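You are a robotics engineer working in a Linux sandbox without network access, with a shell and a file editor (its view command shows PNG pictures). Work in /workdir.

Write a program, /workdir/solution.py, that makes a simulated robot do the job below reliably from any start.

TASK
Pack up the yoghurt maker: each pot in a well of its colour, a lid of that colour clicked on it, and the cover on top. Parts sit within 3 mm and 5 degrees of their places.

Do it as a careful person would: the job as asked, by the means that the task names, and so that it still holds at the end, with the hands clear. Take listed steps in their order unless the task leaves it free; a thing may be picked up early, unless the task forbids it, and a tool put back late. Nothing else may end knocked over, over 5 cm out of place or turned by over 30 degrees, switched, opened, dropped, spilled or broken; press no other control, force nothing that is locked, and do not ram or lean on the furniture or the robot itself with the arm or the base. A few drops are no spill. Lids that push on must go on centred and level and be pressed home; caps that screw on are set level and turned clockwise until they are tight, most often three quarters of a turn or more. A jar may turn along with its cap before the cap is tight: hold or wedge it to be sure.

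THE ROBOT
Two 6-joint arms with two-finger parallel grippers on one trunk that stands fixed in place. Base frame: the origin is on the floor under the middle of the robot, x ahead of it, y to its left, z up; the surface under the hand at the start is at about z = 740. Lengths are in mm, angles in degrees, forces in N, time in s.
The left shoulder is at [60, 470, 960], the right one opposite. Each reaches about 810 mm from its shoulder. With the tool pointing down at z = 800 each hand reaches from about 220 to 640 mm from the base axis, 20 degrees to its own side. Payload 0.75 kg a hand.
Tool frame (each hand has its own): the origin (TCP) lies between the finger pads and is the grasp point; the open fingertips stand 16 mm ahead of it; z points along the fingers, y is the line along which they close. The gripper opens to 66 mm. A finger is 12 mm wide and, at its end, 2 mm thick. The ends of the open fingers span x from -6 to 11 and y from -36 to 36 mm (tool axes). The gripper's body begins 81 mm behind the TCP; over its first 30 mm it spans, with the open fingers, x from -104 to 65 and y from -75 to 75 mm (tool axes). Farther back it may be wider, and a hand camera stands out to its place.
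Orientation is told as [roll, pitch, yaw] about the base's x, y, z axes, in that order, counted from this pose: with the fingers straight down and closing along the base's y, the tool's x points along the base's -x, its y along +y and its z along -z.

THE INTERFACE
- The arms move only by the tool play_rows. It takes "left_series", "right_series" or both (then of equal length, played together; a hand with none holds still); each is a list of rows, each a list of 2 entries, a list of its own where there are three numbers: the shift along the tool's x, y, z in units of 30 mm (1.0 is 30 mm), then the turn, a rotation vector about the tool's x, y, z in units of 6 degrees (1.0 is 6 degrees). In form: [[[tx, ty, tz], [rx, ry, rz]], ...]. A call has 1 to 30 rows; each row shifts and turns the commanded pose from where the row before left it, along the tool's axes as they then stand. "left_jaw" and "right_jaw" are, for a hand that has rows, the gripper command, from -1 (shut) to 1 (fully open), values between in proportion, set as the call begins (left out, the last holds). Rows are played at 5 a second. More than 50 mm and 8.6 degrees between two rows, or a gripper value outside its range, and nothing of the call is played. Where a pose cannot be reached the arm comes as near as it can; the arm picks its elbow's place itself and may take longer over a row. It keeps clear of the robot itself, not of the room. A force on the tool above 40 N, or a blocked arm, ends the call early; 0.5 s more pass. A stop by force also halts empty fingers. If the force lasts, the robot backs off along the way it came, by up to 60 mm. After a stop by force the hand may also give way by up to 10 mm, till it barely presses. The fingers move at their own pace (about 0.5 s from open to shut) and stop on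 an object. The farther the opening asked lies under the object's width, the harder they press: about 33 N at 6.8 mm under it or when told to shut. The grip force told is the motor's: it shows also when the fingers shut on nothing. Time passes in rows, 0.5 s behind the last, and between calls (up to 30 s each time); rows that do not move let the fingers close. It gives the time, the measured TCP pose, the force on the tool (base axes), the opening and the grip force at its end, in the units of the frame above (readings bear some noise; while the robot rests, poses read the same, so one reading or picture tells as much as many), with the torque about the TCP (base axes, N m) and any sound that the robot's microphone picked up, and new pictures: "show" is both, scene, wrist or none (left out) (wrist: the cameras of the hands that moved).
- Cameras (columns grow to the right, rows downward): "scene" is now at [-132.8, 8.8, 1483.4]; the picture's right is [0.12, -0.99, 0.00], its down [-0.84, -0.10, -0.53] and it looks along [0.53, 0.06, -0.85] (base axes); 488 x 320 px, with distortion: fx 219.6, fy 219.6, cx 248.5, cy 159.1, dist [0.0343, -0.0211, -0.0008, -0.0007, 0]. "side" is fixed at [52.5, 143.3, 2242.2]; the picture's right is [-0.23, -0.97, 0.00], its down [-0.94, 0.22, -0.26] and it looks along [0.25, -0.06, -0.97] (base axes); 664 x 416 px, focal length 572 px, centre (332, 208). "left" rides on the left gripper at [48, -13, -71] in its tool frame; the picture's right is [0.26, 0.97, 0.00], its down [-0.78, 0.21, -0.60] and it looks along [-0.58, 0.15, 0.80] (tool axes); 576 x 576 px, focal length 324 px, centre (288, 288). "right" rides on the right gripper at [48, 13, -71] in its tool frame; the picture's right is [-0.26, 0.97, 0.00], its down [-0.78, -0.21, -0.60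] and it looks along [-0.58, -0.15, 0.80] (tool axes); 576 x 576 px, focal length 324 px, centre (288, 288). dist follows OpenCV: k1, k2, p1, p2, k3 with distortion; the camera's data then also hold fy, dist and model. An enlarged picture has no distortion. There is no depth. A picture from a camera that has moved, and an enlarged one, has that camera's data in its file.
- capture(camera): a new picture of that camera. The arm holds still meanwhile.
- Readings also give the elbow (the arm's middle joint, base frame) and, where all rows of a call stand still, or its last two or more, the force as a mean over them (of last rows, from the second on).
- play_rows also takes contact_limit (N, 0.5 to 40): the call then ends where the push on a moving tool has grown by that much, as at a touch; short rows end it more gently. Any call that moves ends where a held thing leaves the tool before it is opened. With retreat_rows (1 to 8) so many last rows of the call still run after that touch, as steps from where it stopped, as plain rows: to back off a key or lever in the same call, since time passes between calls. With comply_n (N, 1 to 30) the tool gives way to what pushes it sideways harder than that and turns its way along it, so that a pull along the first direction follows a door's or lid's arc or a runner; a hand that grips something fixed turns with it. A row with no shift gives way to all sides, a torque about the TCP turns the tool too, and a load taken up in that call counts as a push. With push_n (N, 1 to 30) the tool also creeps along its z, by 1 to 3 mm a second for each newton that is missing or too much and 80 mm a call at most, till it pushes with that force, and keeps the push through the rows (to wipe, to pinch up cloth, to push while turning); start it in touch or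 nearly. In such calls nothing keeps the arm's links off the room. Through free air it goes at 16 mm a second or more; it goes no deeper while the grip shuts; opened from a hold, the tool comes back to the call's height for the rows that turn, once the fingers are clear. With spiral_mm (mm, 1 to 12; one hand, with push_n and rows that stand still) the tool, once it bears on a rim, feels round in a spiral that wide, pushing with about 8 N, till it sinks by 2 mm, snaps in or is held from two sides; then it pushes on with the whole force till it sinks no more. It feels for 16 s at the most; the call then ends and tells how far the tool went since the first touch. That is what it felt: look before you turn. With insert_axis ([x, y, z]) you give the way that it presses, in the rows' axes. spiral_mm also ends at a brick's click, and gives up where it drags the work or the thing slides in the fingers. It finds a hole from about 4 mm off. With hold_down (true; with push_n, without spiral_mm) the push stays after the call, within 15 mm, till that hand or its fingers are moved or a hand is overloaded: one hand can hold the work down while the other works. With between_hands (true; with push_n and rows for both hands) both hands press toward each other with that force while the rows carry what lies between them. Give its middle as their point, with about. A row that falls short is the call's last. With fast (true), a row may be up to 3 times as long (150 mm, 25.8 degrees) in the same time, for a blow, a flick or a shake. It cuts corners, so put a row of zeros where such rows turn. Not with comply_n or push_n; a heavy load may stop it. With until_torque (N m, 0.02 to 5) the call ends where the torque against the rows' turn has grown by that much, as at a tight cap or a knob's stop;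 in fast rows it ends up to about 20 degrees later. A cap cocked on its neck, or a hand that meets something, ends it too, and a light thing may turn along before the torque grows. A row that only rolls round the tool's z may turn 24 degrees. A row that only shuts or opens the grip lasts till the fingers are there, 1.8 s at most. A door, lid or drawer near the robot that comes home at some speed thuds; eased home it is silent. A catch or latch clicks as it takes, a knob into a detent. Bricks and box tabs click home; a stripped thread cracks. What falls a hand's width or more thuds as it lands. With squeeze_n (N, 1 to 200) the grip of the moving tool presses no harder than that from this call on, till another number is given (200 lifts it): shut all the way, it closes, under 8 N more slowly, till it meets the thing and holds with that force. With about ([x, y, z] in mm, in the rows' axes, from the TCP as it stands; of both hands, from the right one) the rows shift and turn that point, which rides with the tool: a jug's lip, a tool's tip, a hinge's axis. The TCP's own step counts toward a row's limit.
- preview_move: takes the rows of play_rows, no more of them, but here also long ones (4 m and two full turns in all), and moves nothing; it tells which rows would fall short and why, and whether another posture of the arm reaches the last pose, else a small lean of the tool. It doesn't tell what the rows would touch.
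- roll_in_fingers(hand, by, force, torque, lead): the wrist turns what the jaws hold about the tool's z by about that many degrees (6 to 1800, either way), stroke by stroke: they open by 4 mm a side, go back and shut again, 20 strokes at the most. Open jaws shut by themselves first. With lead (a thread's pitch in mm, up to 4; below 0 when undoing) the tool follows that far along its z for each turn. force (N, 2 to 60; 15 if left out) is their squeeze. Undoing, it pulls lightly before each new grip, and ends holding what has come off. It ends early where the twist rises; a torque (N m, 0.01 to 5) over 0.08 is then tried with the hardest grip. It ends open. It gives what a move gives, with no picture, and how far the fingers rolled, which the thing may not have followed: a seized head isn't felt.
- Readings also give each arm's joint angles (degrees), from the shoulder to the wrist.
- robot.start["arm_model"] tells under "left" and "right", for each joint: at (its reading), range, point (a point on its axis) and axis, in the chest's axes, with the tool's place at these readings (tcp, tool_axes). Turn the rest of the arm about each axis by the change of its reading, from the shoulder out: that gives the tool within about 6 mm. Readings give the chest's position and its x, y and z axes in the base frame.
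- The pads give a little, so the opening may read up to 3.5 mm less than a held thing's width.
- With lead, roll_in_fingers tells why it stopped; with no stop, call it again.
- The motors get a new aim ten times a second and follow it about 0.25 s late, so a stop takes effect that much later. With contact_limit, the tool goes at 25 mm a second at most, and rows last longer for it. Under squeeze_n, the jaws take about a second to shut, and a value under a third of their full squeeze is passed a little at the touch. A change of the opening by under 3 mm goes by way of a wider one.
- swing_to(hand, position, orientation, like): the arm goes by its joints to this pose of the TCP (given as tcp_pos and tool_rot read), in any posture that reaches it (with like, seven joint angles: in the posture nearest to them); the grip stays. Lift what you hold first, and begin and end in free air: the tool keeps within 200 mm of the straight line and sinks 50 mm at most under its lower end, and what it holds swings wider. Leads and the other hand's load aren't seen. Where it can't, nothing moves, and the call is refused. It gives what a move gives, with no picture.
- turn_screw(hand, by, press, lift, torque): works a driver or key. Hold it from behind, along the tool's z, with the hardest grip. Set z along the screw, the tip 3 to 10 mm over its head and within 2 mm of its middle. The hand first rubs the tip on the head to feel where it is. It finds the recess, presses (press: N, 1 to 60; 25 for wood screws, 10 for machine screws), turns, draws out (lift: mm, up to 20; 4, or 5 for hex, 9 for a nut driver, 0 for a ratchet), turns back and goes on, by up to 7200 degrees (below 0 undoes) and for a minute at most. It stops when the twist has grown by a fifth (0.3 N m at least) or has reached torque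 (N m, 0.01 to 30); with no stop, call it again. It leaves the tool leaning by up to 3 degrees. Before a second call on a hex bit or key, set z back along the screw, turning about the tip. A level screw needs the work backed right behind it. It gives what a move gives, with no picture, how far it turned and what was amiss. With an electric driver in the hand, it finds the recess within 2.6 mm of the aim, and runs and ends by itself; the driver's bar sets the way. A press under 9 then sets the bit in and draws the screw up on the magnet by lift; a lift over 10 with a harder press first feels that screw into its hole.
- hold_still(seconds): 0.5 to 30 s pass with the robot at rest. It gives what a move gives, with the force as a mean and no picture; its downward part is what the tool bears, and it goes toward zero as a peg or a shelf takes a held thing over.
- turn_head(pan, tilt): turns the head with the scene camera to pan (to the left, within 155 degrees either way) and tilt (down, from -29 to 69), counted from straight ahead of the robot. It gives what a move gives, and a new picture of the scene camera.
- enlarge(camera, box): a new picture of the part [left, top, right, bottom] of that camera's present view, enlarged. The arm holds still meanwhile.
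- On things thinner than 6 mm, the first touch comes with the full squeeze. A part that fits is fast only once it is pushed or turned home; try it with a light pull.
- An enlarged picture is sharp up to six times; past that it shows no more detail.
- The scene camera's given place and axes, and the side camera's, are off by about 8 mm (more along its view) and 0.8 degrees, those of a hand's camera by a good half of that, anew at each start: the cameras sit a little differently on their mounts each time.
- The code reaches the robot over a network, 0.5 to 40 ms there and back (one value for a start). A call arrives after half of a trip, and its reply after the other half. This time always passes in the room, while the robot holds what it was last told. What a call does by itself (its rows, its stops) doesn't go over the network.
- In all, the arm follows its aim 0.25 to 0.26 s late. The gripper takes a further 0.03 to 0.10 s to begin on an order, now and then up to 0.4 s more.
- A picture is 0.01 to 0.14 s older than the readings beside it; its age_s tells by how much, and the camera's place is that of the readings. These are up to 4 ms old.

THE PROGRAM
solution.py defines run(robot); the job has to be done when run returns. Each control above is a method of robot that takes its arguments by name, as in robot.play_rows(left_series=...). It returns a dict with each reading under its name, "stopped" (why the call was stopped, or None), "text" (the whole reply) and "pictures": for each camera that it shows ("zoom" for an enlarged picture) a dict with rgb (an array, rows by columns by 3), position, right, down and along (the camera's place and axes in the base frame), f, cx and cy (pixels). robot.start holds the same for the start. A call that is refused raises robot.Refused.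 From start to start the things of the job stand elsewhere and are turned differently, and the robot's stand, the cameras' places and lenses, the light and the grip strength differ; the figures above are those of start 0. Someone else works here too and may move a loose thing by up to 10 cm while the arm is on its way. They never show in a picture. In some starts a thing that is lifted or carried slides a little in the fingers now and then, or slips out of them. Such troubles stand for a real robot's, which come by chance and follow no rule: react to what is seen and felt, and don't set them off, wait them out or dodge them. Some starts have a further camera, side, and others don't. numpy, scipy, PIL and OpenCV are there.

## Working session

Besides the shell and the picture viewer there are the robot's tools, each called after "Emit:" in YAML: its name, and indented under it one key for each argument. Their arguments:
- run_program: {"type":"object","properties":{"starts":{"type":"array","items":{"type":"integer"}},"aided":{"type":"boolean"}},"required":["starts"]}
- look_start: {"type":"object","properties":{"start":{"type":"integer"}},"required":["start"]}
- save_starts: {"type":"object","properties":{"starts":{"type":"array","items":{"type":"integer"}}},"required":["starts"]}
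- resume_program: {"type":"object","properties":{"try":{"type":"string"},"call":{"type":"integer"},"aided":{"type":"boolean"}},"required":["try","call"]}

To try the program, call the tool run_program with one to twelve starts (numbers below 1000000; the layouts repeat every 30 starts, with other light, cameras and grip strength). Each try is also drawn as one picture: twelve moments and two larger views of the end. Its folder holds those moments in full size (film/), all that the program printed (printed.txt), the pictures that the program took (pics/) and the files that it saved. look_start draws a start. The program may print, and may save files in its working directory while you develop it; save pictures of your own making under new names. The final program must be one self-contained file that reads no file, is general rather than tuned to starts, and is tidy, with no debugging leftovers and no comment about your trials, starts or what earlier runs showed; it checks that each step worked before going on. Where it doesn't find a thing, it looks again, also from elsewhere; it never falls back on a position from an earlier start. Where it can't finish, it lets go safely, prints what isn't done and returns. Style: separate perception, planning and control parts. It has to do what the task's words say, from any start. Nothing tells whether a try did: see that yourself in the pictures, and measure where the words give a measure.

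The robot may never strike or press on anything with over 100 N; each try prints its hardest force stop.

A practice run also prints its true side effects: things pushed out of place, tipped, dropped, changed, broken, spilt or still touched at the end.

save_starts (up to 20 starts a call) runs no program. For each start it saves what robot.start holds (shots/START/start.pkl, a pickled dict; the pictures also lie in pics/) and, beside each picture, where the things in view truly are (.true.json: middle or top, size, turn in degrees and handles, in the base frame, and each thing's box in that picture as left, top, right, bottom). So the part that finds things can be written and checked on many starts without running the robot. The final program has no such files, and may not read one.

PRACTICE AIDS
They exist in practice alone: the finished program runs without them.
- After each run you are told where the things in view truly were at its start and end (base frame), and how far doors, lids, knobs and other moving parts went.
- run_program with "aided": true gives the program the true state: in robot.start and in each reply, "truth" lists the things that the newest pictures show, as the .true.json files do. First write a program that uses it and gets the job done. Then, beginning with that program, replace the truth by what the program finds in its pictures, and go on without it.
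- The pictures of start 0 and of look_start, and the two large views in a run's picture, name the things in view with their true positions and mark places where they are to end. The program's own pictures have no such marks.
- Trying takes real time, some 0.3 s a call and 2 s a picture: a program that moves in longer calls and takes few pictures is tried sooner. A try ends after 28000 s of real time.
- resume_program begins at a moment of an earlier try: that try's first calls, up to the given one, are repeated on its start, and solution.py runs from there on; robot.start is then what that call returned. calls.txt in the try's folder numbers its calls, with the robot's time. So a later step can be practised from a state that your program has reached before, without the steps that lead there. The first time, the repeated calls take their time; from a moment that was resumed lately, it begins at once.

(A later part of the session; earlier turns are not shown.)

```bash
cd /workdir && ls && wc -l src/*.py && cat build.py
```

```text
L
build.py
env.sh
exp1.py
exp2.py
exp3.py
exp4.py
pics
runs
shots
solution.py
src
start0
tools
views
  141 src/a_geometry.py
  214 src/b_shapes.py
  246 src/c_percep.py
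  257 src/c_world.py
  210 src/d_plan.py
  123 src/e_control.py
  192 src/g_job.py
   40 src/z_dev.py
 1423 total
"""build.py [exp file] [try call]: dev build; build.py final: the program alone"""
import sys,glob,re,pickle,base64
src=''.join(open(f).read() for f in sorted(glob.glob('src/[a-h]_*.py')))
def records(run):
    with open(f'runs/{run}/rec.pkl','rb') as h:
        while True:
            try: yield pickle.load(h)
            except EOFError: return
if __name__=='__main__':
    a=sys.argv[1:]; res=''
    if len(a)>1:
        n=int(a[2]); st=pickle.load(open(f"shots/{int(a[1].split('start')[1].split('_')[0])%30}/start.pkl",'rb'))
        for p in st['pictures'].values(): p['rgb']=None
        state=[e for e in records(a[1]) if e['n']==n+1][0]['state']; res=base64.b64encode(pickle.dumps((n,st,state))).decode()
    open('solution.py','w').write(src+open('src/z_dev.py').read()+f'RESUME={res!r}\n'+open(a[0]).read())
    compile(open('solution.py').read(),'solution.py','exec')
```

```bash
cd /workdir && cat src/a_geometry.py src/b_shapes.py
```

```text
"""Packs up the yoghurt maker: pots into wells of their colour, lids clicked on, cover on top.

Parts: geometry, perception, calibration, planning, control, and the job that ties them together.
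Lengths are in mm. Poses are 4x4 matrices. Joint angles and planning angles are in degrees.
"""
from collections import namedtuple
from dataclasses import dataclass

import cv2
import numpy as np
from scipy.optimize import least_squares
from scipy.spatial.transform import Rotation

# ======================================================================================
# Geometry
# ======================================================================================

UP = np.array([0.0, 0.0, 1.0])
FINGERS_DOWN = np.diag([-1.0, 1.0, -1.0])


def rot(axis, degrees):
    """Rotation matrix, or a stack of them, about axis 0, 1 or 2."""
    angle = np.radians(np.asarray(degrees, float))
    i, j = (axis + 1) % 3, (axis + 2) % 3
    matrix = np.zeros(angle.shape + (3, 3))
    matrix[..., axis, axis] = 1
    matrix[..., i, i] = matrix[..., j, j] = np.cos(angle)
    matrix[..., j, i] = np.sin(angle)
    matrix[..., i, j] = -np.sin(angle)
    return matrix


def frame(rotation=np.eye(3), position=(0, 0, 0)):
    rotation, position = np.asarray(rotation, float), np.asarray(position, float)
    pose = np.zeros(np.broadcast_shapes(rotation.shape[:-2], position.shape[:-1]) + (4, 4))
    pose[..., :3, :3] = rotation
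    pose[..., :3, 3] = position
    pose[..., 3, 3] = 1
    return pose


def inverse(pose):
    return np.linalg.inv(pose)


def apply(pose, points):
    """Points (n x 3) carried by a pose or by a stack of poses."""
    points = np.asarray(points, float)
    shift = pose[..., :3, 3] if points.ndim == 1 else pose[..., None, :3, 3]
    return points @ np.swapaxes(pose[..., :3, :3], -1, -2) + shift


def shifted(pose, shift):
    return frame(pose[..., :3, :3], pose[..., :3, 3] + shift)


def twist_to_pose(twist):
    """A twist is a rotation vector in degrees followed by a shift."""
    return frame(cv2.Rodrigues(np.radians(twist[:3]))[0], twist[3:])


def pose_to_twist(pose):
    return np.r_[Rotation.from_matrix(pose[:3, :3]).as_rotvec(degrees=True), pose[:3, 3]]


def norm(vectors):
    return np.linalg.norm(vectors, axis=-1)


def unit(vectors):
    return vectors / (norm(vectors)[..., None] + 1e-12)


def angle_between(a, b):
    return float(np.degrees(np.arccos(np.clip(unit(a) @ unit(b), -1, 1))))


def turn_onto(a, b):
    """The least rotation that takes direction a to direction b."""
    return cv2.Rodrigues(unit(np.cross(a, b)) * np.radians(angle_between(a, b)))[0]


def heading_of(vector):
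    return np.degrees(np.arctan2(vector[..., 1], vector[..., 0]))


def grid(*axes):
    return np.stack(np.meshgrid(*axes, indexing="ij"), axis=-1).reshape(-1, len(axes)).astype(float)


def spokes(count):
    angle = np.linspace(0, 2 * np.pi, count, endpoint=False)
    return np.c_[np.cos(angle), np.sin(angle), np.zeros(count)]


class Kinematics:
    """Closed-form kinematics of one arm, with its dimensions taken from the robot's own model."""

    def __init__(self, start, side):
        model = start["arm_model"][side]
        point = np.array(model["point"])
        upper_arm = point[3] - point[1]
        self.sign = np.sign(model["axis"][0][2])
        self.shoulder = point[1] + np.round(start["chest position"])
        self.upper = norm(upper_arm)
        self.fore = norm(point[5] - point[3])
        self.hand = norm(model["tcp"] - point[5])
        ahead = upper_arm @ rot(2, self.sign * model["at"][0])[:, 0]
        self.crank = np.degrees(np.arctan2(ahead, upper_arm[2])) - model["at"][1]
        self.limits = np.delete(np.array(model["range"]), 2, axis=0)

    def forward(self, q):
        q = np.moveaxis(np.asarray(q, float), -1, 0)
        waist = rot(2, self.sign * q[0])
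        forearm = waist @ rot(1, q[1] + q[2])
        tool = forearm @ rot(2, self.sign * q[3]) @ rot(1, q[4]) @ rot(2, self.sign * q[5])
        elbow = self.shoulder + (waist @ rot(1, q[1] + self.crank))[..., 2] * self.upper
        return frame(tool, elbow + forearm[..., 2] * self.fore + tool[..., 2] * self.hand)

    def wrist(self, pose):
        """The wrist's centre, counted from the shoulder."""
        return pose[..., :3, 3] - pose[..., :3, 2] * self.hand - self.shoulder

    def inverse(self, pose):
        wrist = self.wrist(pose)
        cosine = (norm(wrist) ** 2 - self.upper ** 2 - self.fore ** 2) / (2 * self.upper * self.fore)
        bend = np.arccos(np.clip(cosine, -1, 1))
        lean = (np.arctan2(norm(wrist[..., :2]), wrist[..., 2])
                - np.arctan2(self.fore * np.sin(bend), self.upper + self.fore * np.cos(bend)))
        waist, lean, bend = heading_of(wrist), np.degrees(lean), np.degrees(bend)
        rest = np.swapaxes(rot(2, waist) @ rot(1, lean + bend), -1, -2) @ pose[..., :3, :3]
        return np.stack([self.sign * waist, lean - self.crank, bend + self.crank,
                         self.sign * heading_of(rest[..., 2]),
                         np.degrees(np.arccos(np.clip(rest[..., 2, 2], -1, 1))),
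                         self.sign * heading_of(rest[..., 2, :] * [-1, 1, 1])], axis=-1)

    def bearing(self, point):
        return heading_of(np.asarray(point)[..., :2] - self.shoulder[:2])


# ======================================================================================
# Shapes. Each part's frame stands in the middle of its underside, z up.
# ======================================================================================

COLOURS = ("red", "yellow", "blue")
RED, YELLOW, BLUE, WHITE, DARK = range(5)
TABLE_Z = 740.0

POT_RADIUS, POT_HEIGHT, POT_SHOULDER = 27.0, 69.0, 60.0
NECK_RADIUS, MOUTH_RADIUS, NECK_CHAMFER = 24.2, 20.5, 1.2
LID_RADIUS, LID_HEIGHT, LID_ROUNDING = 28.5, 14.5, 0.8
LID_SEAT_Z = 60.0
BASE_SIZE = np.array([244.0, 186.0, 54.0])
DECK_Z, RING_Z, WELL_FLOOR_Z = 44.0, 45.6, 18.3
RING_RADIUS, WELL_RADIUS = 33.0, 28.45
WELLS = np.array([[70.0, 39, 0], [0, 39, 0], [-70, 39, 0], [70, -39, 0], [0, -39, 0], [-70, -39, 0]])
WELL_COLOURS = (YELLOW, RED, BLUE, BLUE, YELLOW, RED)
COVER_SIZE = np.array([234.0, 176.0, 65.3])
HANDLE_SIZE, HANDLE_ROUNDING = np.array([48.0, 13.2, 18.7]), 2.6
BOARD_SIZE = np.array([290.0, 290.0, 8.0])
OPEN_GAP, FINGERTIP_Z = 66.0, 16.08


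class Cylinder(namedtuple("Cylinder", "radius bottom top")):
    def distance(self, points):
        return distance_outside(np.stack([norm(points[..., :2]) - self.radius,
                                          np.maximum(self.bottom - points[..., 2], points[..., 2] - self.top)], -1))

    def hides(self, points, eye, margin):
        ray = points - eye
        rise = np.where(abs(ray[:, 2]) < 1e-6, 1e-6, ray[:, 2])
        enter, leave = np.sort([(self.bottom - margin - eye[2]) / rise, (self.top + margin - eye[2]) / rise], axis=0)
        enter, leave = np.maximum(enter, 0), np.minimum(leave, 1)
        nearest = np.clip(-(ray[:, :2] @ eye[:2]) / ((ray[:, :2] ** 2).sum(1) + 1e-9), enter, leave)
        return (enter < leave) & (norm(eye[:2] + ray[:, :2] * nearest[:, None]) < self.radius + margin)

    def corners(self):
        return np.vstack([spokes(16) * self.radius + z * UP for z in (self.bottom, self.top)])


class Box(namedtuple("Box", "low high")):
    @classmethod
    def standing(cls, size, z=0.0):
        return cls(size * [-0.5, -0.5, 0] + z * UP, size * [0.5, 0.5, 1] + z * UP)

    def distance(self, points):
        return distance_outside(np.maximum(self.low - points, points - self.high))

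    def hides(self, points, eye, margin):
        ray = points - eye
        ray = np.where(abs(ray) < 1e-6, 1e-6, ray)
        enter, leave = np.sort([(self.low - margin - eye) / ray, (self.high + margin - eye) / ray], axis=0)
        return np.maximum(enter.max(1), 0) < np.minimum(leave.min(1), 1)

    def corners(self):
        return grid(*zip(self.low, self.high))


def distance_outside(excess):
    return norm(np.maximum(excess, 0)) + np.minimum(excess.max(-1), 0)


def finger_section(gap, back):
    """Lowest and highest corner of a finger's cross-section, this far back from its tip."""
    taper = min(back, 60)
    return (np.array([-1.3 - 0.343 * taper, gap / 2, FINGERTIP_Z - back]),
            np.array([7.9 + 0.171 * taper, gap / 2 + 2.8 + 0.522 * taper, FINGERTIP_Z - back]))


def hand_points(gap):
    """Points on the fingers, the gripper's body and its camera, in the tool frame."""
    sections = (finger_section(gap, back) for back in (0, 6, 12, 19, 27, 38, 55, 75))
    finger = np.vstack([grid(np.linspace(low[0], high[0], 3), [low[1], high[1]], [low[2]]) for low, high in sections])
    body = [grid(np.linspace(-30, 30, 3), np.linspace(-75, 75, 6), [-81]),
            grid([-104, -70, 65], [-32, 0, 32], [-81, -115]), grid([40, 62], [-25, 0, 25], [-66]),
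            grid([-45, 45], [-40, 0, 40], [-150, -200])]
    return np.vstack([finger, finger * [1, -1, 1], *body])


def finger_boxes(gap):
    boxes = []
    for front, back in ((0, 12), (12, 27), (27, 50), (50, 95)):
        low, high = finger_section(gap, back)
        high[2] = FINGERTIP_Z - front
        boxes += [Box(low, high), Box(np.array([low[0], -high[1], low[2]]), np.array([high[0], -low[1], high[2]]))]
    return boxes


# Points on edges between one of a part's colours and something else: where each lies, the way the
# edge runs, the way that leads out of the colour, the colour, and how far the edge is trusted.
Marks = namedtuple("Marks", "point along out colour trust")


def join(many):
    return Marks(*(np.concatenate(field) for field in zip(*many)))


def choose(marks, which):
    return Marks(*(field[which] for field in marks))


def reverse(marks):
    return marks._replace(out=-marks.out)


def line_marks(points, along, out, colour):
    ones = np.ones((len(points), 1))
    return Marks(points, ones * along, ones * out, np.full(len(points), colour), ones[:, 0])


def circle_marks(radius, z, colour, count=72):
    radial = spokes(count)
    return line_marks(radial * radius + z * UP, np.cross(UP, radial), radial, colour)


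def outline_marks(profile, eye, colour):
    """Outline of a convex turned solid; the profile lists (radius, z) from the bottom up."""
    profile = np.array(profile, float)
    step = np.diff(profile, axis=0)
    normals = np.vstack([[0, -1], unit(step[:, ::-1] * [1, -1]), [0, 1]])
    found = []
    for k, (radius, z) in enumerate(profile):
        ring = circle_marks(radius, z, colour)
        below, above = (ring.out * n[0] + n[1] * UP for n in normals[k:k + 2])
        sight = eye - ring.point
        on_outline = ((below * sight).sum(1) > 0) != ((above * sight).sum(1) > 0)
        found.append(choose(ring._replace(out=below + above), on_outline))
        if k < len(step) and step[k, 0] == 0 and norm(eye[:2]) > radius:
            heights = np.arange(z + 1, z + step[k, 1], 2.5)[:, None]
            for side in (-1, 1):
                out = rot(2, heading_of(eye) + side * np.degrees(np.arccos(radius / norm(eye[:2]))))[:, 0]
                found.append(line_marks(out * radius + heights * UP, UP, out, colour))
    return join(found)


def radius_at(z, eye, points):
    """How far from the axis the lines of sight through these points cross the height z."""
    drop = points[:, 2:] - eye[2]
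    return norm((eye + (points - eye) * (z - eye[2]) / np.where(abs(drop) < 1e-6, 1e-6, drop))[:, :2])


def hole_marks(radius, bottom, top, eye, colour):
    """Outline of what shows through a round hole."""
    rims = [(circle_marks(radius, z, colour), other) for z, other in ((top, bottom), (bottom, top))]
    return join([choose(rim, radius_at(other, eye, rim.point) < radius - 0.3) for rim, other in rims])


def pot_marks(eye, colour):
    """The glossy wall mirrors its surroundings near its outline, so the rim's edges count for more."""
    body = outline_marks([(POT_RADIUS - 1.5, 0), (POT_RADIUS, 1.5), (POT_RADIUS, POT_SHOULDER)], eye, colour)
    body = body._replace(trust=np.where(body.point[:, 2] < POT_SHOULDER, 0.02, 1.0))
    neck = outline_marks([(NECK_RADIUS, POT_SHOULDER), (NECK_RADIUS, POT_HEIGHT - NECK_CHAMFER),
                          (NECK_RADIUS - NECK_CHAMFER, POT_HEIGHT)], eye, colour)
    behind_neck = Cylinder(NECK_RADIUS, POT_SHOULDER + 1, POT_HEIGHT - 1).hides(body.point, eye, 1)
    on_shoulder = radius_at(POT_SHOULDER, eye, neck.point) < POT_RADIUS - 1
    return join([choose(body, ~behind_neck), reverse(choose(neck, on_shoulder)),
                 reverse(circle_marks(MOUTH_RADIUS, POT_HEIGHT, WHITE, 96))])


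def lid_marks(eye, colour):
    arc = np.radians([0, 30, 60, 90])
    corner = np.c_[LID_RADIUS - LID_ROUNDING * (1 - np.cos(arc)), LID_HEIGHT - LID_ROUNDING * (1 - np.sin(arc))]
    return outline_marks([(LID_RADIUS, 0), *corner], eye, colour)


def base_marks(eye, _):
    found = []
    for well, colour in zip(WELLS, WELL_COLOURS):
        ring = join([outline_marks([(RING_RADIUS, DECK_Z), (RING_RADIUS, RING_Z)], eye - well, colour),
                     reverse(hole_marks(WELL_RADIUS, WELL_FLOOR_Z, RING_Z, eye - well, colour))])
        found.append(ring._replace(point=ring.point + well))
    return join(found)


def cover_marks(eye, colour):
    """Outline of the cover's handle, a box with rounded edges."""
    middle = (COVER_SIZE[2] + HANDLE_SIZE[2] / 2) * UP
    half, axes, found = HANDLE_SIZE / 2 - HANDLE_ROUNDING, np.eye(3), []
    for k in range(3):
        run = np.linspace(-half[k], half[k], int(half[k]) + 6)[:, None] * axes[k]
        for a, b in ((s * axes[k - 1], t * axes[k - 2]) for s in (-1, 1) for t in (-1, 1)):
            core = middle + (a + b) * half
            sight = (eye - core) * (1 - axes[k])
            if (sight @ a > 0) != (sight @ b > 0):
                out = unit(np.cross(axes[k], sight))
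                out = out * np.sign(out @ (a + b))
                found.append(line_marks(core + run + out * HANDLE_ROUNDING, axes[k], out, colour))
    return join(found)


def finger_marks(_, colour):
    """The outline of the open fingers as the hand's camera sees it, in the tool frame."""
    half, back, found = OPEN_GAP / 2, np.linspace(2, 32, 30)[:, None], []
    for mirror in ([1, 1, 1], [1, -1, 1]):
        for start, along, run, out in (([7.91, half + 2.8], [0.171, 0.522, -1], back, [0, 1, 1]),
                                       ([-1.26, half - 0.22], [-0.343, 0.09, -1], back, [-1, -1, 0]),
                                       ([0.5, half], [1, 0, 0], back[::2] / 6, [0, -1, 1])):
            points = np.r_[start, FINGERTIP_Z] + run * along
            found.append(line_marks(points * mirror, np.multiply(along, mirror), np.multiply(out, mirror), colour))
    return join(found)


Shape = namedtuple("Shape", "marks height solids")
SHAPES = {
    "pot": Shape(pot_marks, POT_HEIGHT,
                 [Cylinder(POT_RADIUS, 0, POT_SHOULDER), Cylinder(NECK_RADIUS, POT_SHOULDER, POT_HEIGHT)]),
    "lid": Shape(lid_marks, LID_HEIGHT, [Cylinder(LID_RADIUS, 0, LID_HEIGHT)]),
    "base": Shape(base_marks, RING_Z, [Box.standing(BASE_SIZE)]),
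    "cover": Shape(cover_marks, COVER_SIZE[2] + HANDLE_SIZE[2],
                   [Box.standing(COVER_SIZE), Box.standing(HANDLE_SIZE, COVER_SIZE[2])]),
    "fingers": Shape(finger_marks, 0, []),
}
```

```bash
cd /workdir && cat src/c_percep.py
```

```text
# ======================================================================================
# Perception: pictures, and parts fitted to their edges
# ======================================================================================

HUES = np.array([[0.62, -0.21], [0.48, 0.115], [-0.52, 0.02]])
WORK_AREA = np.array([[210.0, -700], [820, 1000]])
OVERHEAD_MM = 1.25

# A part's fitted pose and the weight matrix of that fit; the share of its edges that was open to
# view, and the share of these that was found.
Sighting = namedtuple("Sighting", "pose weight shown support")


def sample(image, pixels):
    flat = pixels.reshape(-1, pixels.shape[-2], 2).astype(np.float32)
    values = cv2.remap(image, flat, None, cv2.INTER_LINEAR, borderMode=cv2.BORDER_REPLICATE)
    return values.reshape(pixels.shape[:-1] + image.shape[2:])


def chroma(rgb, floor):
    total = rgb.sum(-1) + floor
    return (rgb[..., 0] - rgb[..., 2]) / total, (rgb[..., 1] - (rgb[..., 0] + rgb[..., 2]) / 2) / total


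def falling(lines):
    return (lines[:, 4:-12] - lines[:, 12:-4] + lines[:, 6:-10] - lines[:, 10:-6]) / 2


def told_pose(picture):
    axes = np.array([picture["right"], picture["down"], picture["along"]]).T
    return frame(Rotation.from_matrix(axes).as_matrix(), picture["position"])


class Lens:
    """A pinhole camera at a pose."""

    def __init__(self, picture, pose):
        self.pose, self.focal = pose, picture["f"]
        self.centre = np.array([picture["cx"], picture["cy"]]) - 0.5
        self.size = np.array(picture["rgb"].shape[1::-1])

    @property
    def eye(self):
        return self.pose[:3, 3]

    @property
    def matrix(self):
        """Takes directions in the world to homogeneous pixels."""
        return np.c_[np.eye(3, 2) * self.focal, np.r_[self.centre, 1]] @ self.pose[:3, :3].T

    def project(self, points):
        """Pixels of points given in the camera's frame."""
        return points[..., :2] / np.maximum(points[..., 2:], 1e-3) * self.focal + self.centre

    def pixels(self, points):
        return self.project(apply(inverse(self.pose), points))

    def at_height(self, pixels, z):
        ray = np.insert((pixels - self.centre) / self.focal, 2, 1, axis=-1) @ self.pose[:3, :3].T
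        return self.eye + ray * (z - self.eye[2]) / np.minimum(ray[..., 2:], -1e-3)

    def holds(self, pixels, margin=4):
        return ((pixels > margin) & (pixels < self.size - 1 - margin)).all(-1)

    def normals(self, pose, marks):
        """Pixels of the marks of a part at this pose in the camera's frame, and the way out of each edge."""
        pixels = self.project(apply(pose, marks.point))
        along, out = (self.project(apply(pose, marks.point + 0.1 * way)) - pixels for way in (marks.along, marks.out))
        normal = unit(along[:, ::-1] * [1, -1])
        return pixels, normal * np.sign((normal * out).sum(1))[:, None]


class View(Lens):
    """A white-balanced picture with a map of how strongly each colour shows."""

    def __init__(self, picture, pose):
        super().__init__(picture, pose)
        rgb = picture["rgb"].astype(np.float32)
        self.image = rgb / self._white(rgb)
        smooth = cv2.GaussianBlur(self.image, (0, 0), 0.7)
        warm, green = chroma(smooth, 0.12)
        self.maps = []
        for hue in HUES:
            way = unit(hue).astype(np.float32)
            along, across = warm * way[0] + green * way[1], abs(green * way[0] - warm * way[1])
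            strength = np.clip((along / float(norm(hue)) - 0.15) / 0.5, 0, 1)
            self.maps.append(strength * np.clip((0.3 * along + 0.02 - across) / 0.04, 0, 1))
        palest, brightest = smooth.min(2), smooth.max(2)
        self.maps.append(1.5 * palest / (cv2.dilate(palest, np.ones((17, 17))) + 0.1))
        self.maps.append(np.clip((0.45 - brightest) / 0.3, 0, 1))
        self.green = (green > 0.05) & (abs(warm) < 0.15) & (brightest > 0.2)

    @staticmethod
    def _white(rgb):
        pixels = rgb[::3, ::3].reshape(-1, 3)
        warm, green = chroma(pixels, 1)
        grey = pixels[(abs(warm - 0.03) < 0.2) & (abs(green) < 0.035) & (pixels.sum(1) > 90)]
        if len(grey) < 0.01 * len(pixels):
            return np.float32(np.percentile(pixels, 95) + 1)
        return np.median(grey[grey.sum(1) >= np.median(grey.sum(1))], axis=0)

    def edges(self, pixels, normals, colours, reach, glare):
        """Seeks along each normal where its colour, or glare on it, ends; gives the places and which were found."""
        steps = np.arange(-reach - 4, reach + 4.01, 0.5)
        lines = pixels[:, None] + normals[:, None] * steps[:, None]
        level = np.zeros(lines.shape[:2], np.float32)
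        for colour in np.unique(colours):
            level[colours == colour] = sample(self.maps[colour], lines[colours == colour])
        fall = falling(level)
        if glare:
            dimming = falling(sample(self.image, lines)).max(2) * (sample(self.maps[DARK], lines[:, 14:-2]) < 0.5)
            fall = np.maximum(fall, 0.45 * np.tanh(dimming / 0.3))
        best = np.argmax(fall * np.exp(-0.5 * (steps[8:-8] / (1.2 * reach)) ** 2), axis=1)
        offset, span = steps[8:-8][best], np.arange(-2.5, 2.51, 0.5)
        for _ in range(2):
            rgb = sample(self.image, pixels[:, None] + normals[:, None] * (offset[:, None] + span)[..., None])
            inside, outside = rgb[:, :2].mean(1, keepdims=True), rgb[:, -2:].mean(1, keepdims=True)
            contrast = inside - outside
            share = np.clip(((rgb - outside) * contrast).sum(2) / ((contrast ** 2).sum(2) + 1e-6), 0, 1)
            offset = offset + np.clip((share[:, 1:] + share[:, :-1]).sum(1) / 4 - 2.5, -1.5, 1.5)
        found = pixels + normals * offset[:, None]
        return found, (fall[np.arange(len(best)), best] > 0.33) & self.holds(found)


def overhead(pictures, pose):
    """Joins pictures taken from one pose into a view of the work area that looks straight down."""
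    eye = pose[:3, 3]
    width, height = (np.ptp(WORK_AREA, axis=0)[::-1] / OVERHEAD_MM + 120).astype(int)
    centre = np.array([width, height]) / 2 - (eye[:2] - WORK_AREA.mean(0))[::-1] / OVERHEAD_MM
    total = np.full((height, width, 4), 1e-6, np.float32)
    joined = {"rgb": total, "f": (eye[2] - TABLE_Z) / OVERHEAD_MM, "cx": centre[0], "cy": centre[1]}
    down = Lens(joined, frame([[0, -1, 0], [-1, 0, 0], [0, 0, -1]], eye))
    for picture in pictures:
        lens = Lens(picture, pose @ inverse(told_pose(pictures[0])) @ told_pose(picture))
        across, along = (np.clip(np.minimum(np.arange(n), np.arange(n)[::-1]), 0, 20) for n in lens.size)
        weighted = np.float32(np.insert(picture["rgb"], 3, 1, axis=2) * np.minimum.outer(along, across)[..., None])
        total += cv2.warpPerspective(weighted, down.matrix @ inverse(lens.matrix), (width, height))
    return View({**joined, "rgb": total[..., :3] / (total[..., 3:] + 1e-3)}, down.pose)


def marks_in_view(lens, kind, colour, pose, hidden):
    """The marks that a camera can see of a part at this pose in its frame, and the trust in all of them."""
    marks = SHAPES[kind].marks(inverse(pose)[:3, 3], colour)
    points = apply(pose, marks.point)
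    shows = lens.holds(lens.project(points)) & (points[:, 2] > 20)
    if hidden and shows.any():
        shows &= ~hidden(apply(lens.pose, points), lens.eye)
    return choose(marks, shows), marks.trust.sum()


def fit(view, kind, colour, guess, spread, reach, hidden=None):
    """Fits a part's edges to a view, from a guessed pose in the world.

    spread is the guess's uncertainty as a twist about the part's top, reach how far to seek (mm),
    and hidden(points, eye) tells which points of the world other things hide.
    """
    height = SHAPES[kind].height
    start = pose = inverse(view.pose) @ guess
    about_top = np.eye(6)
    about_top[3, 1], about_top[4, 0] = np.radians([height, -height])
    prior = about_top.T @ np.diag(1 / np.asarray(spread, float) ** 2) @ about_top
    scale = view.focal / max(apply(pose, height * UP)[2], 40)
    reach, last = max(reach * scale, 4), False
    while not last:
        last, reach = reach <= 3, max(round(reach), 3)
        marks, whole = marks_in_view(view, kind, colour, pose, hidden)
        if len(marks.point) < 12:
            return Sighting(guess, None, 0, 0)
        pixels, normals = view.normals(pose, marks)
        edges, found = view.edges(pixels, normals, marks.colour, reach, glare=kind == "lid")
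        beyond = np.where(found[:, None], edges, pixels) + np.where(marks.colour == WHITE, -2, 4)[:, None] * normals
        clear = sample(view.maps[DARK], beyond) < 0.85
        shown = marks.trust[clear].sum()
        points, trust, edges, normals = (field[found & clear] for field in (marks.point, marks.trust, edges, normals))
        if len(points) < 12:
            return Sighting(guess, None, shown / whole, 0)
        noise = np.hypot(0.3, 0.1 * scale) * np.sqrt(max(1, len(points) / 25))
        for _ in range(5):
            seen = apply(pose, points)
            miss = ((view.project(seen) - edges) * normals).sum(1)
            slope = np.c_[normals, -(normals * seen[:, :2]).sum(1) / seen[:, 2]] * view.focal / seen[:, 2:]
            slope = slope @ pose[:3, :3]
            jacobian = np.c_[np.radians(np.cross(points, slope)), slope]
            share = trust / (1 + (miss / (reach / 4)) ** 2) ** 2 / (noise * reach / 3) ** 2
            weight = jacobian.T @ (jacobian * share[:, None])
            pull = jacobian.T @ (miss * share) + prior @ pose_to_twist(inverse(start) @ pose)
            pose = pose @ twist_to_pose(-np.linalg.solve(weight + prior, pull))
        reach *= 0.62
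    matched = trust[abs(miss) < max(1.0, 0.5 * scale)].sum()
    return Sighting(view.pose @ pose, weight, shown / whole, matched / shown)


def align(view, kind, colour, guess, reach, hidden=None):
    """Slides a guessed pose across the line of sight, by up to reach, to where its edges match best."""
    pose = inverse(view.pose) @ guess
    depth = apply(pose, SHAPES[kind].height * UP)[2]
    marks, _ = marks_in_view(view, kind, colour, pose, hidden)
    if depth < 30 or len(marks.point) < 12:
        return guess
    marks = choose(marks, slice(None, None, 1 + len(marks.point) // 120))
    pixels, normals = view.normals(pose, marks)
    scale = view.focal / depth
    band = max(1.5, 1.3 * scale)
    steps = np.arange(-reach * scale, reach * scale + band / 2, band * 0.7)
    shifts = grid(steps, steps)[:, None]
    score = -0.03 * marks.trust.sum() * (norm(shifts[:, 0]) / (reach * scale)) ** 2
    for colour in np.unique(marks.colour):
        some = marks.colour == colour
        places = shifts + pixels[some]
        inside, outside = (sample(view.maps[colour], places + way * band * normals[some]) for way in (-1, 1))
        score += ((inside - outside) * view.holds(places, 0)) @ np.maximum(marks.trust[some], 0.5)
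    shift = view.pose[:3, :3] @ np.r_[shifts[score.argmax(), 0] / scale, 0]
    return shifted(guess, shift)


def find_base(view, hidden=None):
    """Searches an overhead view for the pattern of coloured rings."""
    step, z = 3.0, TABLE_Z + RING_Z
    xs, ys = (np.arange(low, high, step) for low, high in WORK_AREA.T)
    pixels = view.pixels(grid(xs, ys, [z])).reshape(len(xs), len(ys), 2)
    radius = norm(grid(range(-14, 15), range(-14, 15))).reshape(29, 29) * step
    ring, around = abs(radius - 30) < 3.5, abs(radius - 38.5) < 3
    kernel = (ring / ring.sum() - around / around.sum()).astype(np.float32)
    rings = [np.pad(cv2.filter2D(sample(tint, pixels), -1, kernel), 30) for tint in view.maps[:3]]
    best = (0, 0, 0)
    for yaw in range(0, 360, 3):
        starts = np.round(WELLS @ rot(2, yaw).T / step).astype(int) + 30
        score = sum(rings[colour][i:i + len(xs), j:j + len(ys)] for (i, j, _), colour in zip(starts, WELL_COLOURS))
        best = max(best, (score.max(), score.argmax(), yaw))
    guess = frame(rot(2, best[2]), [xs[best[1] // len(ys)], ys[best[1] % len(ys)], TABLE_Z])
    return fit(view, "base", None, guess, [0.5, 0.5, 5, 8, 8, 3], 6, hidden)


def find_boards(view):
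    """The green boards in an overhead view, each as a pose and a box."""
    mask = cv2.morphologyEx(view.green.astype(np.uint8), cv2.MORPH_OPEN, np.ones((5, 5)))
    mask = cv2.morphologyEx(mask, cv2.MORPH_CLOSE, np.ones((21, 21)))
    boards = []
    for outline in cv2.findContours(mask, cv2.RETR_EXTERNAL, cv2.CHAIN_APPROX_SIMPLE)[0]:
        if cv2.contourArea(outline) * OVERHEAD_MM ** 2 > 0.15 * BOARD_SIZE[:2].prod():
            points = view.at_height(outline[:, 0], TABLE_Z + BOARD_SIZE[2])
            middle, size, yaw = cv2.minAreaRect(points[:, :2].astype(np.float32))
            boards.append((frame(rot(2, yaw), [*middle, TABLE_Z]), Box.standing(np.r_[size, BOARD_SIZE[2]])))
    return boards
```

```bash
cd /workdir && cat src/c_world.py src/e_control.py
```

```text
# ======================================================================================
# Perception: the map of the table
# ======================================================================================

STOCK = {("cover", BLUE): 1, **{(kind, colour): 2 for kind in ("pot", "lid") for colour in (RED, YELLOW, BLUE)}}
SEAT_Z = {"pot": WELL_FLOOR_Z, "lid": WELL_FLOOR_Z + LID_SEAT_Z, "cover": DECK_Z}
NEAR = 300.0  # only from nearer than this does a part's size in the picture tell its height


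@dataclass(eq=False)
class Thing:
    kind: str
    colour: int
    pose: np.ndarray
    doubt: float  # how far off the pose may be, in mm
    lost: bool = False
    pressed: bool = False

    def __str__(self):
        return f"{COLOURS[self.colour]} {self.kind}" if self.kind in ("pot", "lid") else self.kind

    @property
    def solids(self):
        return [(self.pose, solid) for solid in SHAPES[self.kind].solids]

    @property
    def corners(self):
        return np.vstack([apply(pose, solid.corners()) for pose, solid in self.solids])


def top_of(kind, pose):
    return apply(pose, SHAPES[kind].height * UP)


def tilt_of(pose):
    return angle_between(pose[:3, 2], UP)


def levelled(kind, pose):
    """The pose set upright about the part's top."""
    rotation = turn_onto(pose[:3, 2], UP) @ pose[:3, :3]
    return frame(rotation, top_of(kind, pose) - SHAPES[kind].height * UP)


def hider(solids):
    """Makes a test of which points these solids, each with its pose, hide from an eye."""
    solids = [(inverse(pose), solid) for pose, solid in solids]

    def hidden(points, eye):
        result = np.zeros(len(points), bool)
        for to_local, solid in solids:
            result |= solid.hides(apply(to_local, points), apply(to_local, eye), 2.5)
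        return result

    return hidden


def distance_to(solids, points):
    """The distance of each point from the nearest of these solids."""
    nearest = np.full(points.shape[:-1], 1e3)
    for pose, solid in solids:
        nearest = np.minimum(nearest, solid.distance(apply(inverse(pose), points)))
    return nearest


class World:
    """Where the things are, kept up to date from every view."""

    def __init__(self):
        self.base, self.things, self.boards, self.refuted = None, [], [], []
        self.table = None

    def solids(self, without=()):
        return [solid for thing in [self.base, *self.things] if thing not in without for solid in thing.solids]

    def ground(self, points):
        """Height of the table or board under each point."""
        on_board = distance_to(self.boards, points * [1, 1, 0] + (TABLE_Z + 1) * UP) < 0
        return TABLE_Z + BOARD_SIZE[2] * on_board

    def seat(self, kind, well=None):
        return self.base.pose @ frame(position=SEAT_Z[kind] * UP + (0 if well is None else WELLS[well]))

    def seated(self, kind, well=None):
        """The thing that sits in this place, if any."""
        seat = self.seat(kind, well)
        for thing in self.things:
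            if thing.kind == kind and norm(thing.pose[:3, 3] - seat[:3, 3]) < 5 and tilt_of(thing.pose) < 5:
                return thing
        return None

    def missing(self, kind, colour):
        known = sum((thing.kind, thing.colour) == (kind, colour) and not thing.lost for thing in self.things)
        return STOCK.get((kind, colour), 0) - known

    @property
    def complete(self):
        return not self.base.lost and not any(self.missing(*sort) for sort in STOCK)

    def mark_out_table(self):
        """The table is known to reach as far as the things that stand on it."""
        feet = [apply(pose, solid.corners()) for pose, solid in self.solids() + self.boards]
        self.table = cv2.convexHull(np.float32(np.vstack(feet)[:, :2]))

    def move_base(self, pose, doubt):
        """What is packed moves with the base."""
        for thing in self.things:
            if distance_to(self.base.solids, thing.pose[:3, 3] * [1, 1, 0] + self.base.pose[2, 3] * UP) < 1:
                thing.pose = pose @ inverse(self.base.pose) @ thing.pose
        self.base.pose, self.base.doubt, self.base.lost = pose, doubt, False

    def sight(self, view, thing, reach, hand=()):
        """Looks for a thing within reach of where it is thought to be."""
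        kind, guess = thing.kind, thing.pose
        hidden = hider([*self.solids(without=[thing] + [self.base] * (kind == "cover")), *hand])
        if reach > 3:
            top = top_of(kind, align(view, kind, thing.colour, guess, reach, hidden))
            level = top_of(kind, guess)
            guess = shifted(guess, view.at_height(view.pixels(top), level[2]) - level)
        lean, turn = {"base": (0.2, 3), "cover": (2, 8)}.get(kind, (8, 1))
        rise = 5 if norm(guess[:3, 3] - view.eye) < NEAR else 0.7
        sighting = fit(view, kind, thing.colour, guess, [lean, lean, turn, 10, 10, rise], 4, hidden)
        if sighting.support > 0.4 and kind in ("pot", "lid") and tilt_of(sighting.pose) < 3:
            return fit(view, kind, thing.colour, levelled(kind, sighting.pose), [0.1, 0.1, 1, 5, 5, rise], 1, hidden)
        return sighting

    def update(self, view, doubt_per_mm, hand=(), held=None):
        """Takes in a view; gives the things that it confirmed."""
        confirmed = []
        for thing in [self.base, *self.things]:
            top = top_of(thing.kind, thing.pose)
            if thing is held or not view.holds(view.pixels(top), -150 if thing is self.base else 0):
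                continue
            doubt = doubt_per_mm * norm(top - view.eye)
            sighting = self.sight(view, thing, 2 * (doubt + thing.doubt) + 3, hand)
            if sighting.shown > (0.1 if thing is self.base else 0.4) and sighting.support > 0.6:
                confirmed.append(thing)
                doubt /= sighting.shown ** 0.5
                moved = norm(top_of(thing.kind, sighting.pose) - top) > 2 * (doubt + thing.doubt) + 2
                if thing.lost or moved or doubt < 1.5 * thing.doubt:
                    self._set(thing, sighting.pose, doubt)
            elif sighting.shown > (0.2 if thing is self.base else 0.7) and sighting.support < 0.35:
                thing.lost = True
        if not self.complete:
            confirmed += self.discover(view, doubt_per_mm, hand)
        return confirmed

    def _set(self, thing, pose, doubt):
        if thing is self.base:
            self.move_base(pose, doubt)
        thing.pose, thing.doubt, thing.lost = pose, doubt, False

    def discover(self, view, doubt_per_mm, hand=()):
        """Explains strange patches of colour by the things that are missing."""
        added = []
        for _ in range(3):
            count, candidates = len(added), []
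            for guess in self._guesses(view):
                sighting = self.sight(view, guess, 40, hand)
                guess.pose, guess.doubt = sighting.pose, doubt_per_mm * norm(sighting.pose[:3, 3] - view.eye)
                if sighting.support > 0.4:
                    candidates.append((sighting.support * sighting.shown ** 0.3, guess))
            for _, thing in sorted(candidates, key=lambda candidate: -candidate[0]):
                if self.missing(thing.kind, thing.colour) and self._credible(view, thing, hand):
                    added.append(self._add(thing))
            if len(added) == count or self.complete:
                break
        return added

    def _guesses(self, view):
        unexplained = np.ones(view.size[::-1], np.uint8)
        for thing in [self.base, *self.things]:
            for pose, solid in thing.solids[thing.kind == "cover":] * (not thing.lost):
                outline = cv2.convexHull(np.int32(np.clip(view.pixels(apply(pose, solid.corners())), -9999, 9999)))
                cv2.fillConvexPoly(unexplained, outline, 0)
        unexplained = cv2.erode(unexplained, np.ones((7, 7)))
        for colour in (RED, YELLOW, BLUE):
            _, _, sizes, middles = cv2.connectedComponentsWithStats((view.maps[colour] > 0.5) * unexplained)
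            for area, middle in zip(sizes[1:, cv2.CC_STAT_AREA], middles[1:]):
                for kind, z in (("pot", 35), ("lid", 10), ("cover", 75)):
                    foot = view.at_height(middle, TABLE_Z + 4 + z) - z * UP
                    depth = apply(inverse(view.pose), foot + z * UP)[2]
                    within = (WORK_AREA[0] < foot[:2]).all() and (foot[:2] < WORK_AREA[1]).all()
                    size = area * (depth / view.focal) ** 2
                    if self.missing(kind, colour) and within and 400 < size < (3000 if kind == "cover" else 30000):
                        for yaw in range(0, 180, 20 if kind == "cover" else 180):
                            yield Thing(kind, colour, frame(rot(2, yaw), foot), 0)

    def _credible(self, view, thing, hand):
        foot = thing.pose[:3, 3]
        if norm(foot - view.eye) > NEAR:
            rest = self.ground(foot) if tilt_of(thing.pose) < 5 else TABLE_Z + 5
            top = top_of(thing.kind, thing.pose)
            thing.pose = shifted(thing.pose, view.at_height(view.pixels(top), top[2] + rest - foot[2]) - top)
        sighting = self.sight(view, thing, 0, hand)
        thing.pose = sighting.pose
        others = self.solids(without=[other for other in [self.base, *self.things] if other.lost])
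        refuted = any(kind == thing.kind and norm(place - thing.pose[:3, 3]) < 20 and doubt < thing.doubt / 2
                      for kind, place, doubt in self.refuted)
        return (sighting.shown > 0.4 and sighting.support > (0.75 if thing.kind == "cover" else 0.6) and not refuted
                and distance_to(others, thing.corners).min() > -15)

    def _add(self, found):
        lost = [thing for thing in self.things if thing.lost and (thing.kind, thing.colour) == (found.kind, found.colour)]
        if not lost:
            self.things.append(found)
            return found
        thing = min(lost, key=lambda other: norm(other.pose[:3, 3] - found.pose[:3, 3]))
        self._set(thing, found.pose, found.doubt)
        return thing


# ======================================================================================
# Perception: calibration of the joints' offsets and the cameras' mounts
# ======================================================================================

JOINT_SPREAD = np.array([0.7, 0.7, 0.7, 1.5, 1.5, 3.0])
HAND_MOUNT_SPREAD = np.array([0.4, 0.4, 0.4, 4, 4, 6])
SCENE_MOUNT_SPREAD = np.array([0.7, 0.7, 0.7, 7, 7, 12])
MODEL_NOISE = np.array([0.05, 0.05, 0.05, 0.2, 0.2, 0.2])


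class Fix:
    """A sighting kept in the camera's own frame, so that it can be held against any calibration."""

    def __init__(self, view, sighting):
        self.pose = inverse(view.pose) @ sighting.pose
        spread = inverse(sighting.weight + 1e-6 * np.eye(6)) + np.diag(MODEL_NOISE ** 2)
        self.whiten = np.linalg.cholesky(inverse(spread)).T

    def misfit(self, camera, pose):
        return self.whiten @ pose_to_twist(inverse(camera @ self.pose) @ pose)


def solve(misfits, spread):
    """The most likely unknowns, given their spread about zero and the misfits that they leave."""
    return spread * least_squares(lambda x: np.r_[misfits(x * spread), x], np.zeros(len(spread)),
                                  loss="soft_l1", f_scale=3.0, diff_step=None).x


def calibrate_arm(kinematics, mount, fingers, shots, base, base_spread):
    """Joint offsets, camera mount and base pose from (joint readings, fix of the base) pairs."""

    def misfits(x):
        true_mount, true_base = mount @ twist_to_pose(x[6:12]), base @ twist_to_pose(x[12:])
        return np.concatenate([fingers.misfit(true_mount, np.eye(4))] + [
            fix.misfit(kinematics.forward(reading + x[:6]) @ true_mount, true_base) for reading, fix in shots])

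    x = solve(misfits, np.r_[JOINT_SPREAD, HAND_MOUNT_SPREAD, base_spread])
    return x[:6], mount @ twist_to_pose(x[6:12]), base @ twist_to_pose(x[12:]), np.sqrt(np.mean(misfits(x) ** 2))


def calibrate_scene(camera, fix, base):
    """The correction of the scene camera's pose that puts its fix on the base's known pose."""
    return twist_to_pose(solve(lambda x: fix.misfit(camera @ twist_to_pose(x), base), SCENE_MOUNT_SPREAD))


# ======================================================================================
# Control
# ======================================================================================

# How far a joint's command must lead it, rising and falling, before friction lets it follow.
LEAD_RISING = np.array([0.33, 0.35, 0.65, 0.3, 0.2, 0.45])
LEAD_FALLING = np.array([-0.33, -1.1, -0.45, -0.3, -0.2, -0.45])
LEAST_STEP = np.array([0.03, 0.03, 0.03, 0.06, 0.06, 0.15])
STIFFNESS = np.array([43.0, 265, 227, 78, 37, 10.4])  # N m per radian
ROW_SHIFT, ROW_TURN, MOST_ROWS = 30.0, 6.0, 30
FAST, CARRYING, SLOW, CREEPING = 36.0, 26.0, 12.0, 3.0  # mm per row


class Setback(Exception):
    """A step did not work; the job takes stock and tries again."""


def paced(kinematics, path, speed):
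    """Samples a joint path row by row, easing in and out."""
    poses = kinematics.forward(path)
    angles = Rotation.from_matrix(np.swapaxes(poses[:-1, :3, :3], 1, 2) @ poses[1:, :3, :3]).magnitude()
    effort = np.max([norm(np.diff(poses[:, :3, 3], axis=0)) / speed, np.degrees(angles) / 6.5,
                     abs(np.diff(path, axis=0)).max(1) / 9], axis=0)
    done = np.r_[0, np.cumsum(effort + 1e-6)]
    count = int(np.ceil(done[-1] + 1.6)) if done[-1] > 0.5 else 1
    pace = np.minimum(1, 0.4 * (1 + np.minimum(np.arange(count), np.arange(count)[::-1])))
    stations = np.cumsum(pace) / pace.sum() * done[-1]
    return np.stack([np.interp(stations, done, joint) for joint in np.transpose(path)], axis=-1)


class Arm:
    """One arm: its calibration, its latest readings, and moves that make up for its soft joints."""

    def __init__(self, robot, side):
        self.robot, self.side = robot, side
        self.kinematics = Kinematics(robot.start, side)
        self._read(robot.start)
        self.command, self.lead = self.reading.copy(), np.full(6, np.nan)
        self.offsets = np.zeros(6)
        self.mount = inverse(self.tool) @ told_pose(robot.start["pictures"][side])
        self.load = self.grip = None

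    def _read(self, reply):
        self.reply = reply
        self.reading = np.delete(reply[self.side + "_joint angles"], 2)
        self.gap = reply[self.side + "_finger_gap"]

    @property
    def joints(self):
        return self.reading + self.offsets

    @property
    def tool(self):
        return self.kinematics.forward(self.joints)

    @property
    def solids(self):
        """What the hand itself puts in its camera's way."""
        return [(self.tool, box) for box in finger_boxes(self.gap)]

    def view(self):
        self.play([self.command], show="wrist")
        return View(self.reply["pictures"][self.side], self.tool @ self.mount)

    def enlarged_view(self, box):
        picture = self.robot.enlarge(camera=self.side, box=[int(edge) for edge in box])["pictures"]["zoom"]
        return View(picture, self.tool @ self.mount)

    def play(self, commands, **options):
        """Sends joint commands as rows of tool motion."""
        for first in range(0, len(commands), MOST_ROWS):
            batch = commands[first:first + MOST_ROWS]
            poses = self.kinematics.forward([self.command, *batch])
            steps = [pose_to_twist(step) for step in inverse(poses[:-1]) @ poses[1:]]
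            rows = [[(step[3:] / ROW_SHIFT).tolist(), (step[:3] / ROW_TURN).tolist()] for step in steps]
            self._read(self.robot.play_rows(**{self.side + "_series": rows}, **options))
            self.command = np.array(batch[-1])
            if self.reply["stopped"]:
                self.command = self.reading.copy()
                raise Setback(f"the {self.side} arm was stopped: {self.reply['stopped']}")

    def follow(self, legs, speed, rest=1):
        """Leads the joints along the legs of a path, each ahead by as much as its friction takes."""
        at, command, commands, self.lead = self.reading, self.command, [], np.full(6, np.nan)
        for goal in np.vstack([paced(self.kinematics, leg, speed) for leg in legs]) - self.offsets:
            moves = abs(goal - at) > LEAST_STEP
            self.lead = np.where(moves, np.where(goal > at, LEAD_RISING, LEAD_FALLING), self.lead)
            at, command = np.where(moves, goal, at), np.where(moves, goal + self.lead, command)
            commands.append(command)
        self.play(commands + [command] * rest)

    def rest_freely(self):
        """In free air, where the joints came to rest tells what the robot's command now is."""
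        slack = np.clip(self.command - self.reading, LEAD_FALLING, LEAD_RISING)
        self.command = self.reading + np.where(np.isnan(self.lead), slack, self.lead)

    def travel(self, tool):
        self.follow(route(self, tool), CARRYING if self.load else FAST)
        self.rest_freely()

    def glide(self, tool, speed=SLOW):
        """Goes straight to a pose; gives how far the hand stayed from it."""
        self.follow([straight(self.kinematics, self.tool, tool)], speed)
        miss = self.tool[:3, 3] - tool[:3, 3]
        if norm(miss) < 6:
            self.rest_freely()
        return miss

    def settle(self, tool, tolerance, point=GRIP_POINT):
        """Corrects till a point of the tool is where this pose puts it."""
        for _ in range(8):
            miss = apply(self.tool, point) - apply(tool, point)
            if norm(miss * [1, 1, 0.5]) < tolerance and abs(self.joints - self.kinematics.inverse(tool))[4] < 0.5:
                return
            if norm(self.glide(tool)) > 6:
                break
        if norm(apply(self.tool, point) - apply(tool, point)) > 2.5:
            raise Setback(f"the {self.side} hand is held up")

    def set_jaw(self, gap):
        self.play([self.command] * 4, **{self.side + "_jaw": float(np.clip(2 * gap / OPEN_GAP - 1, -1, 1))})
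```

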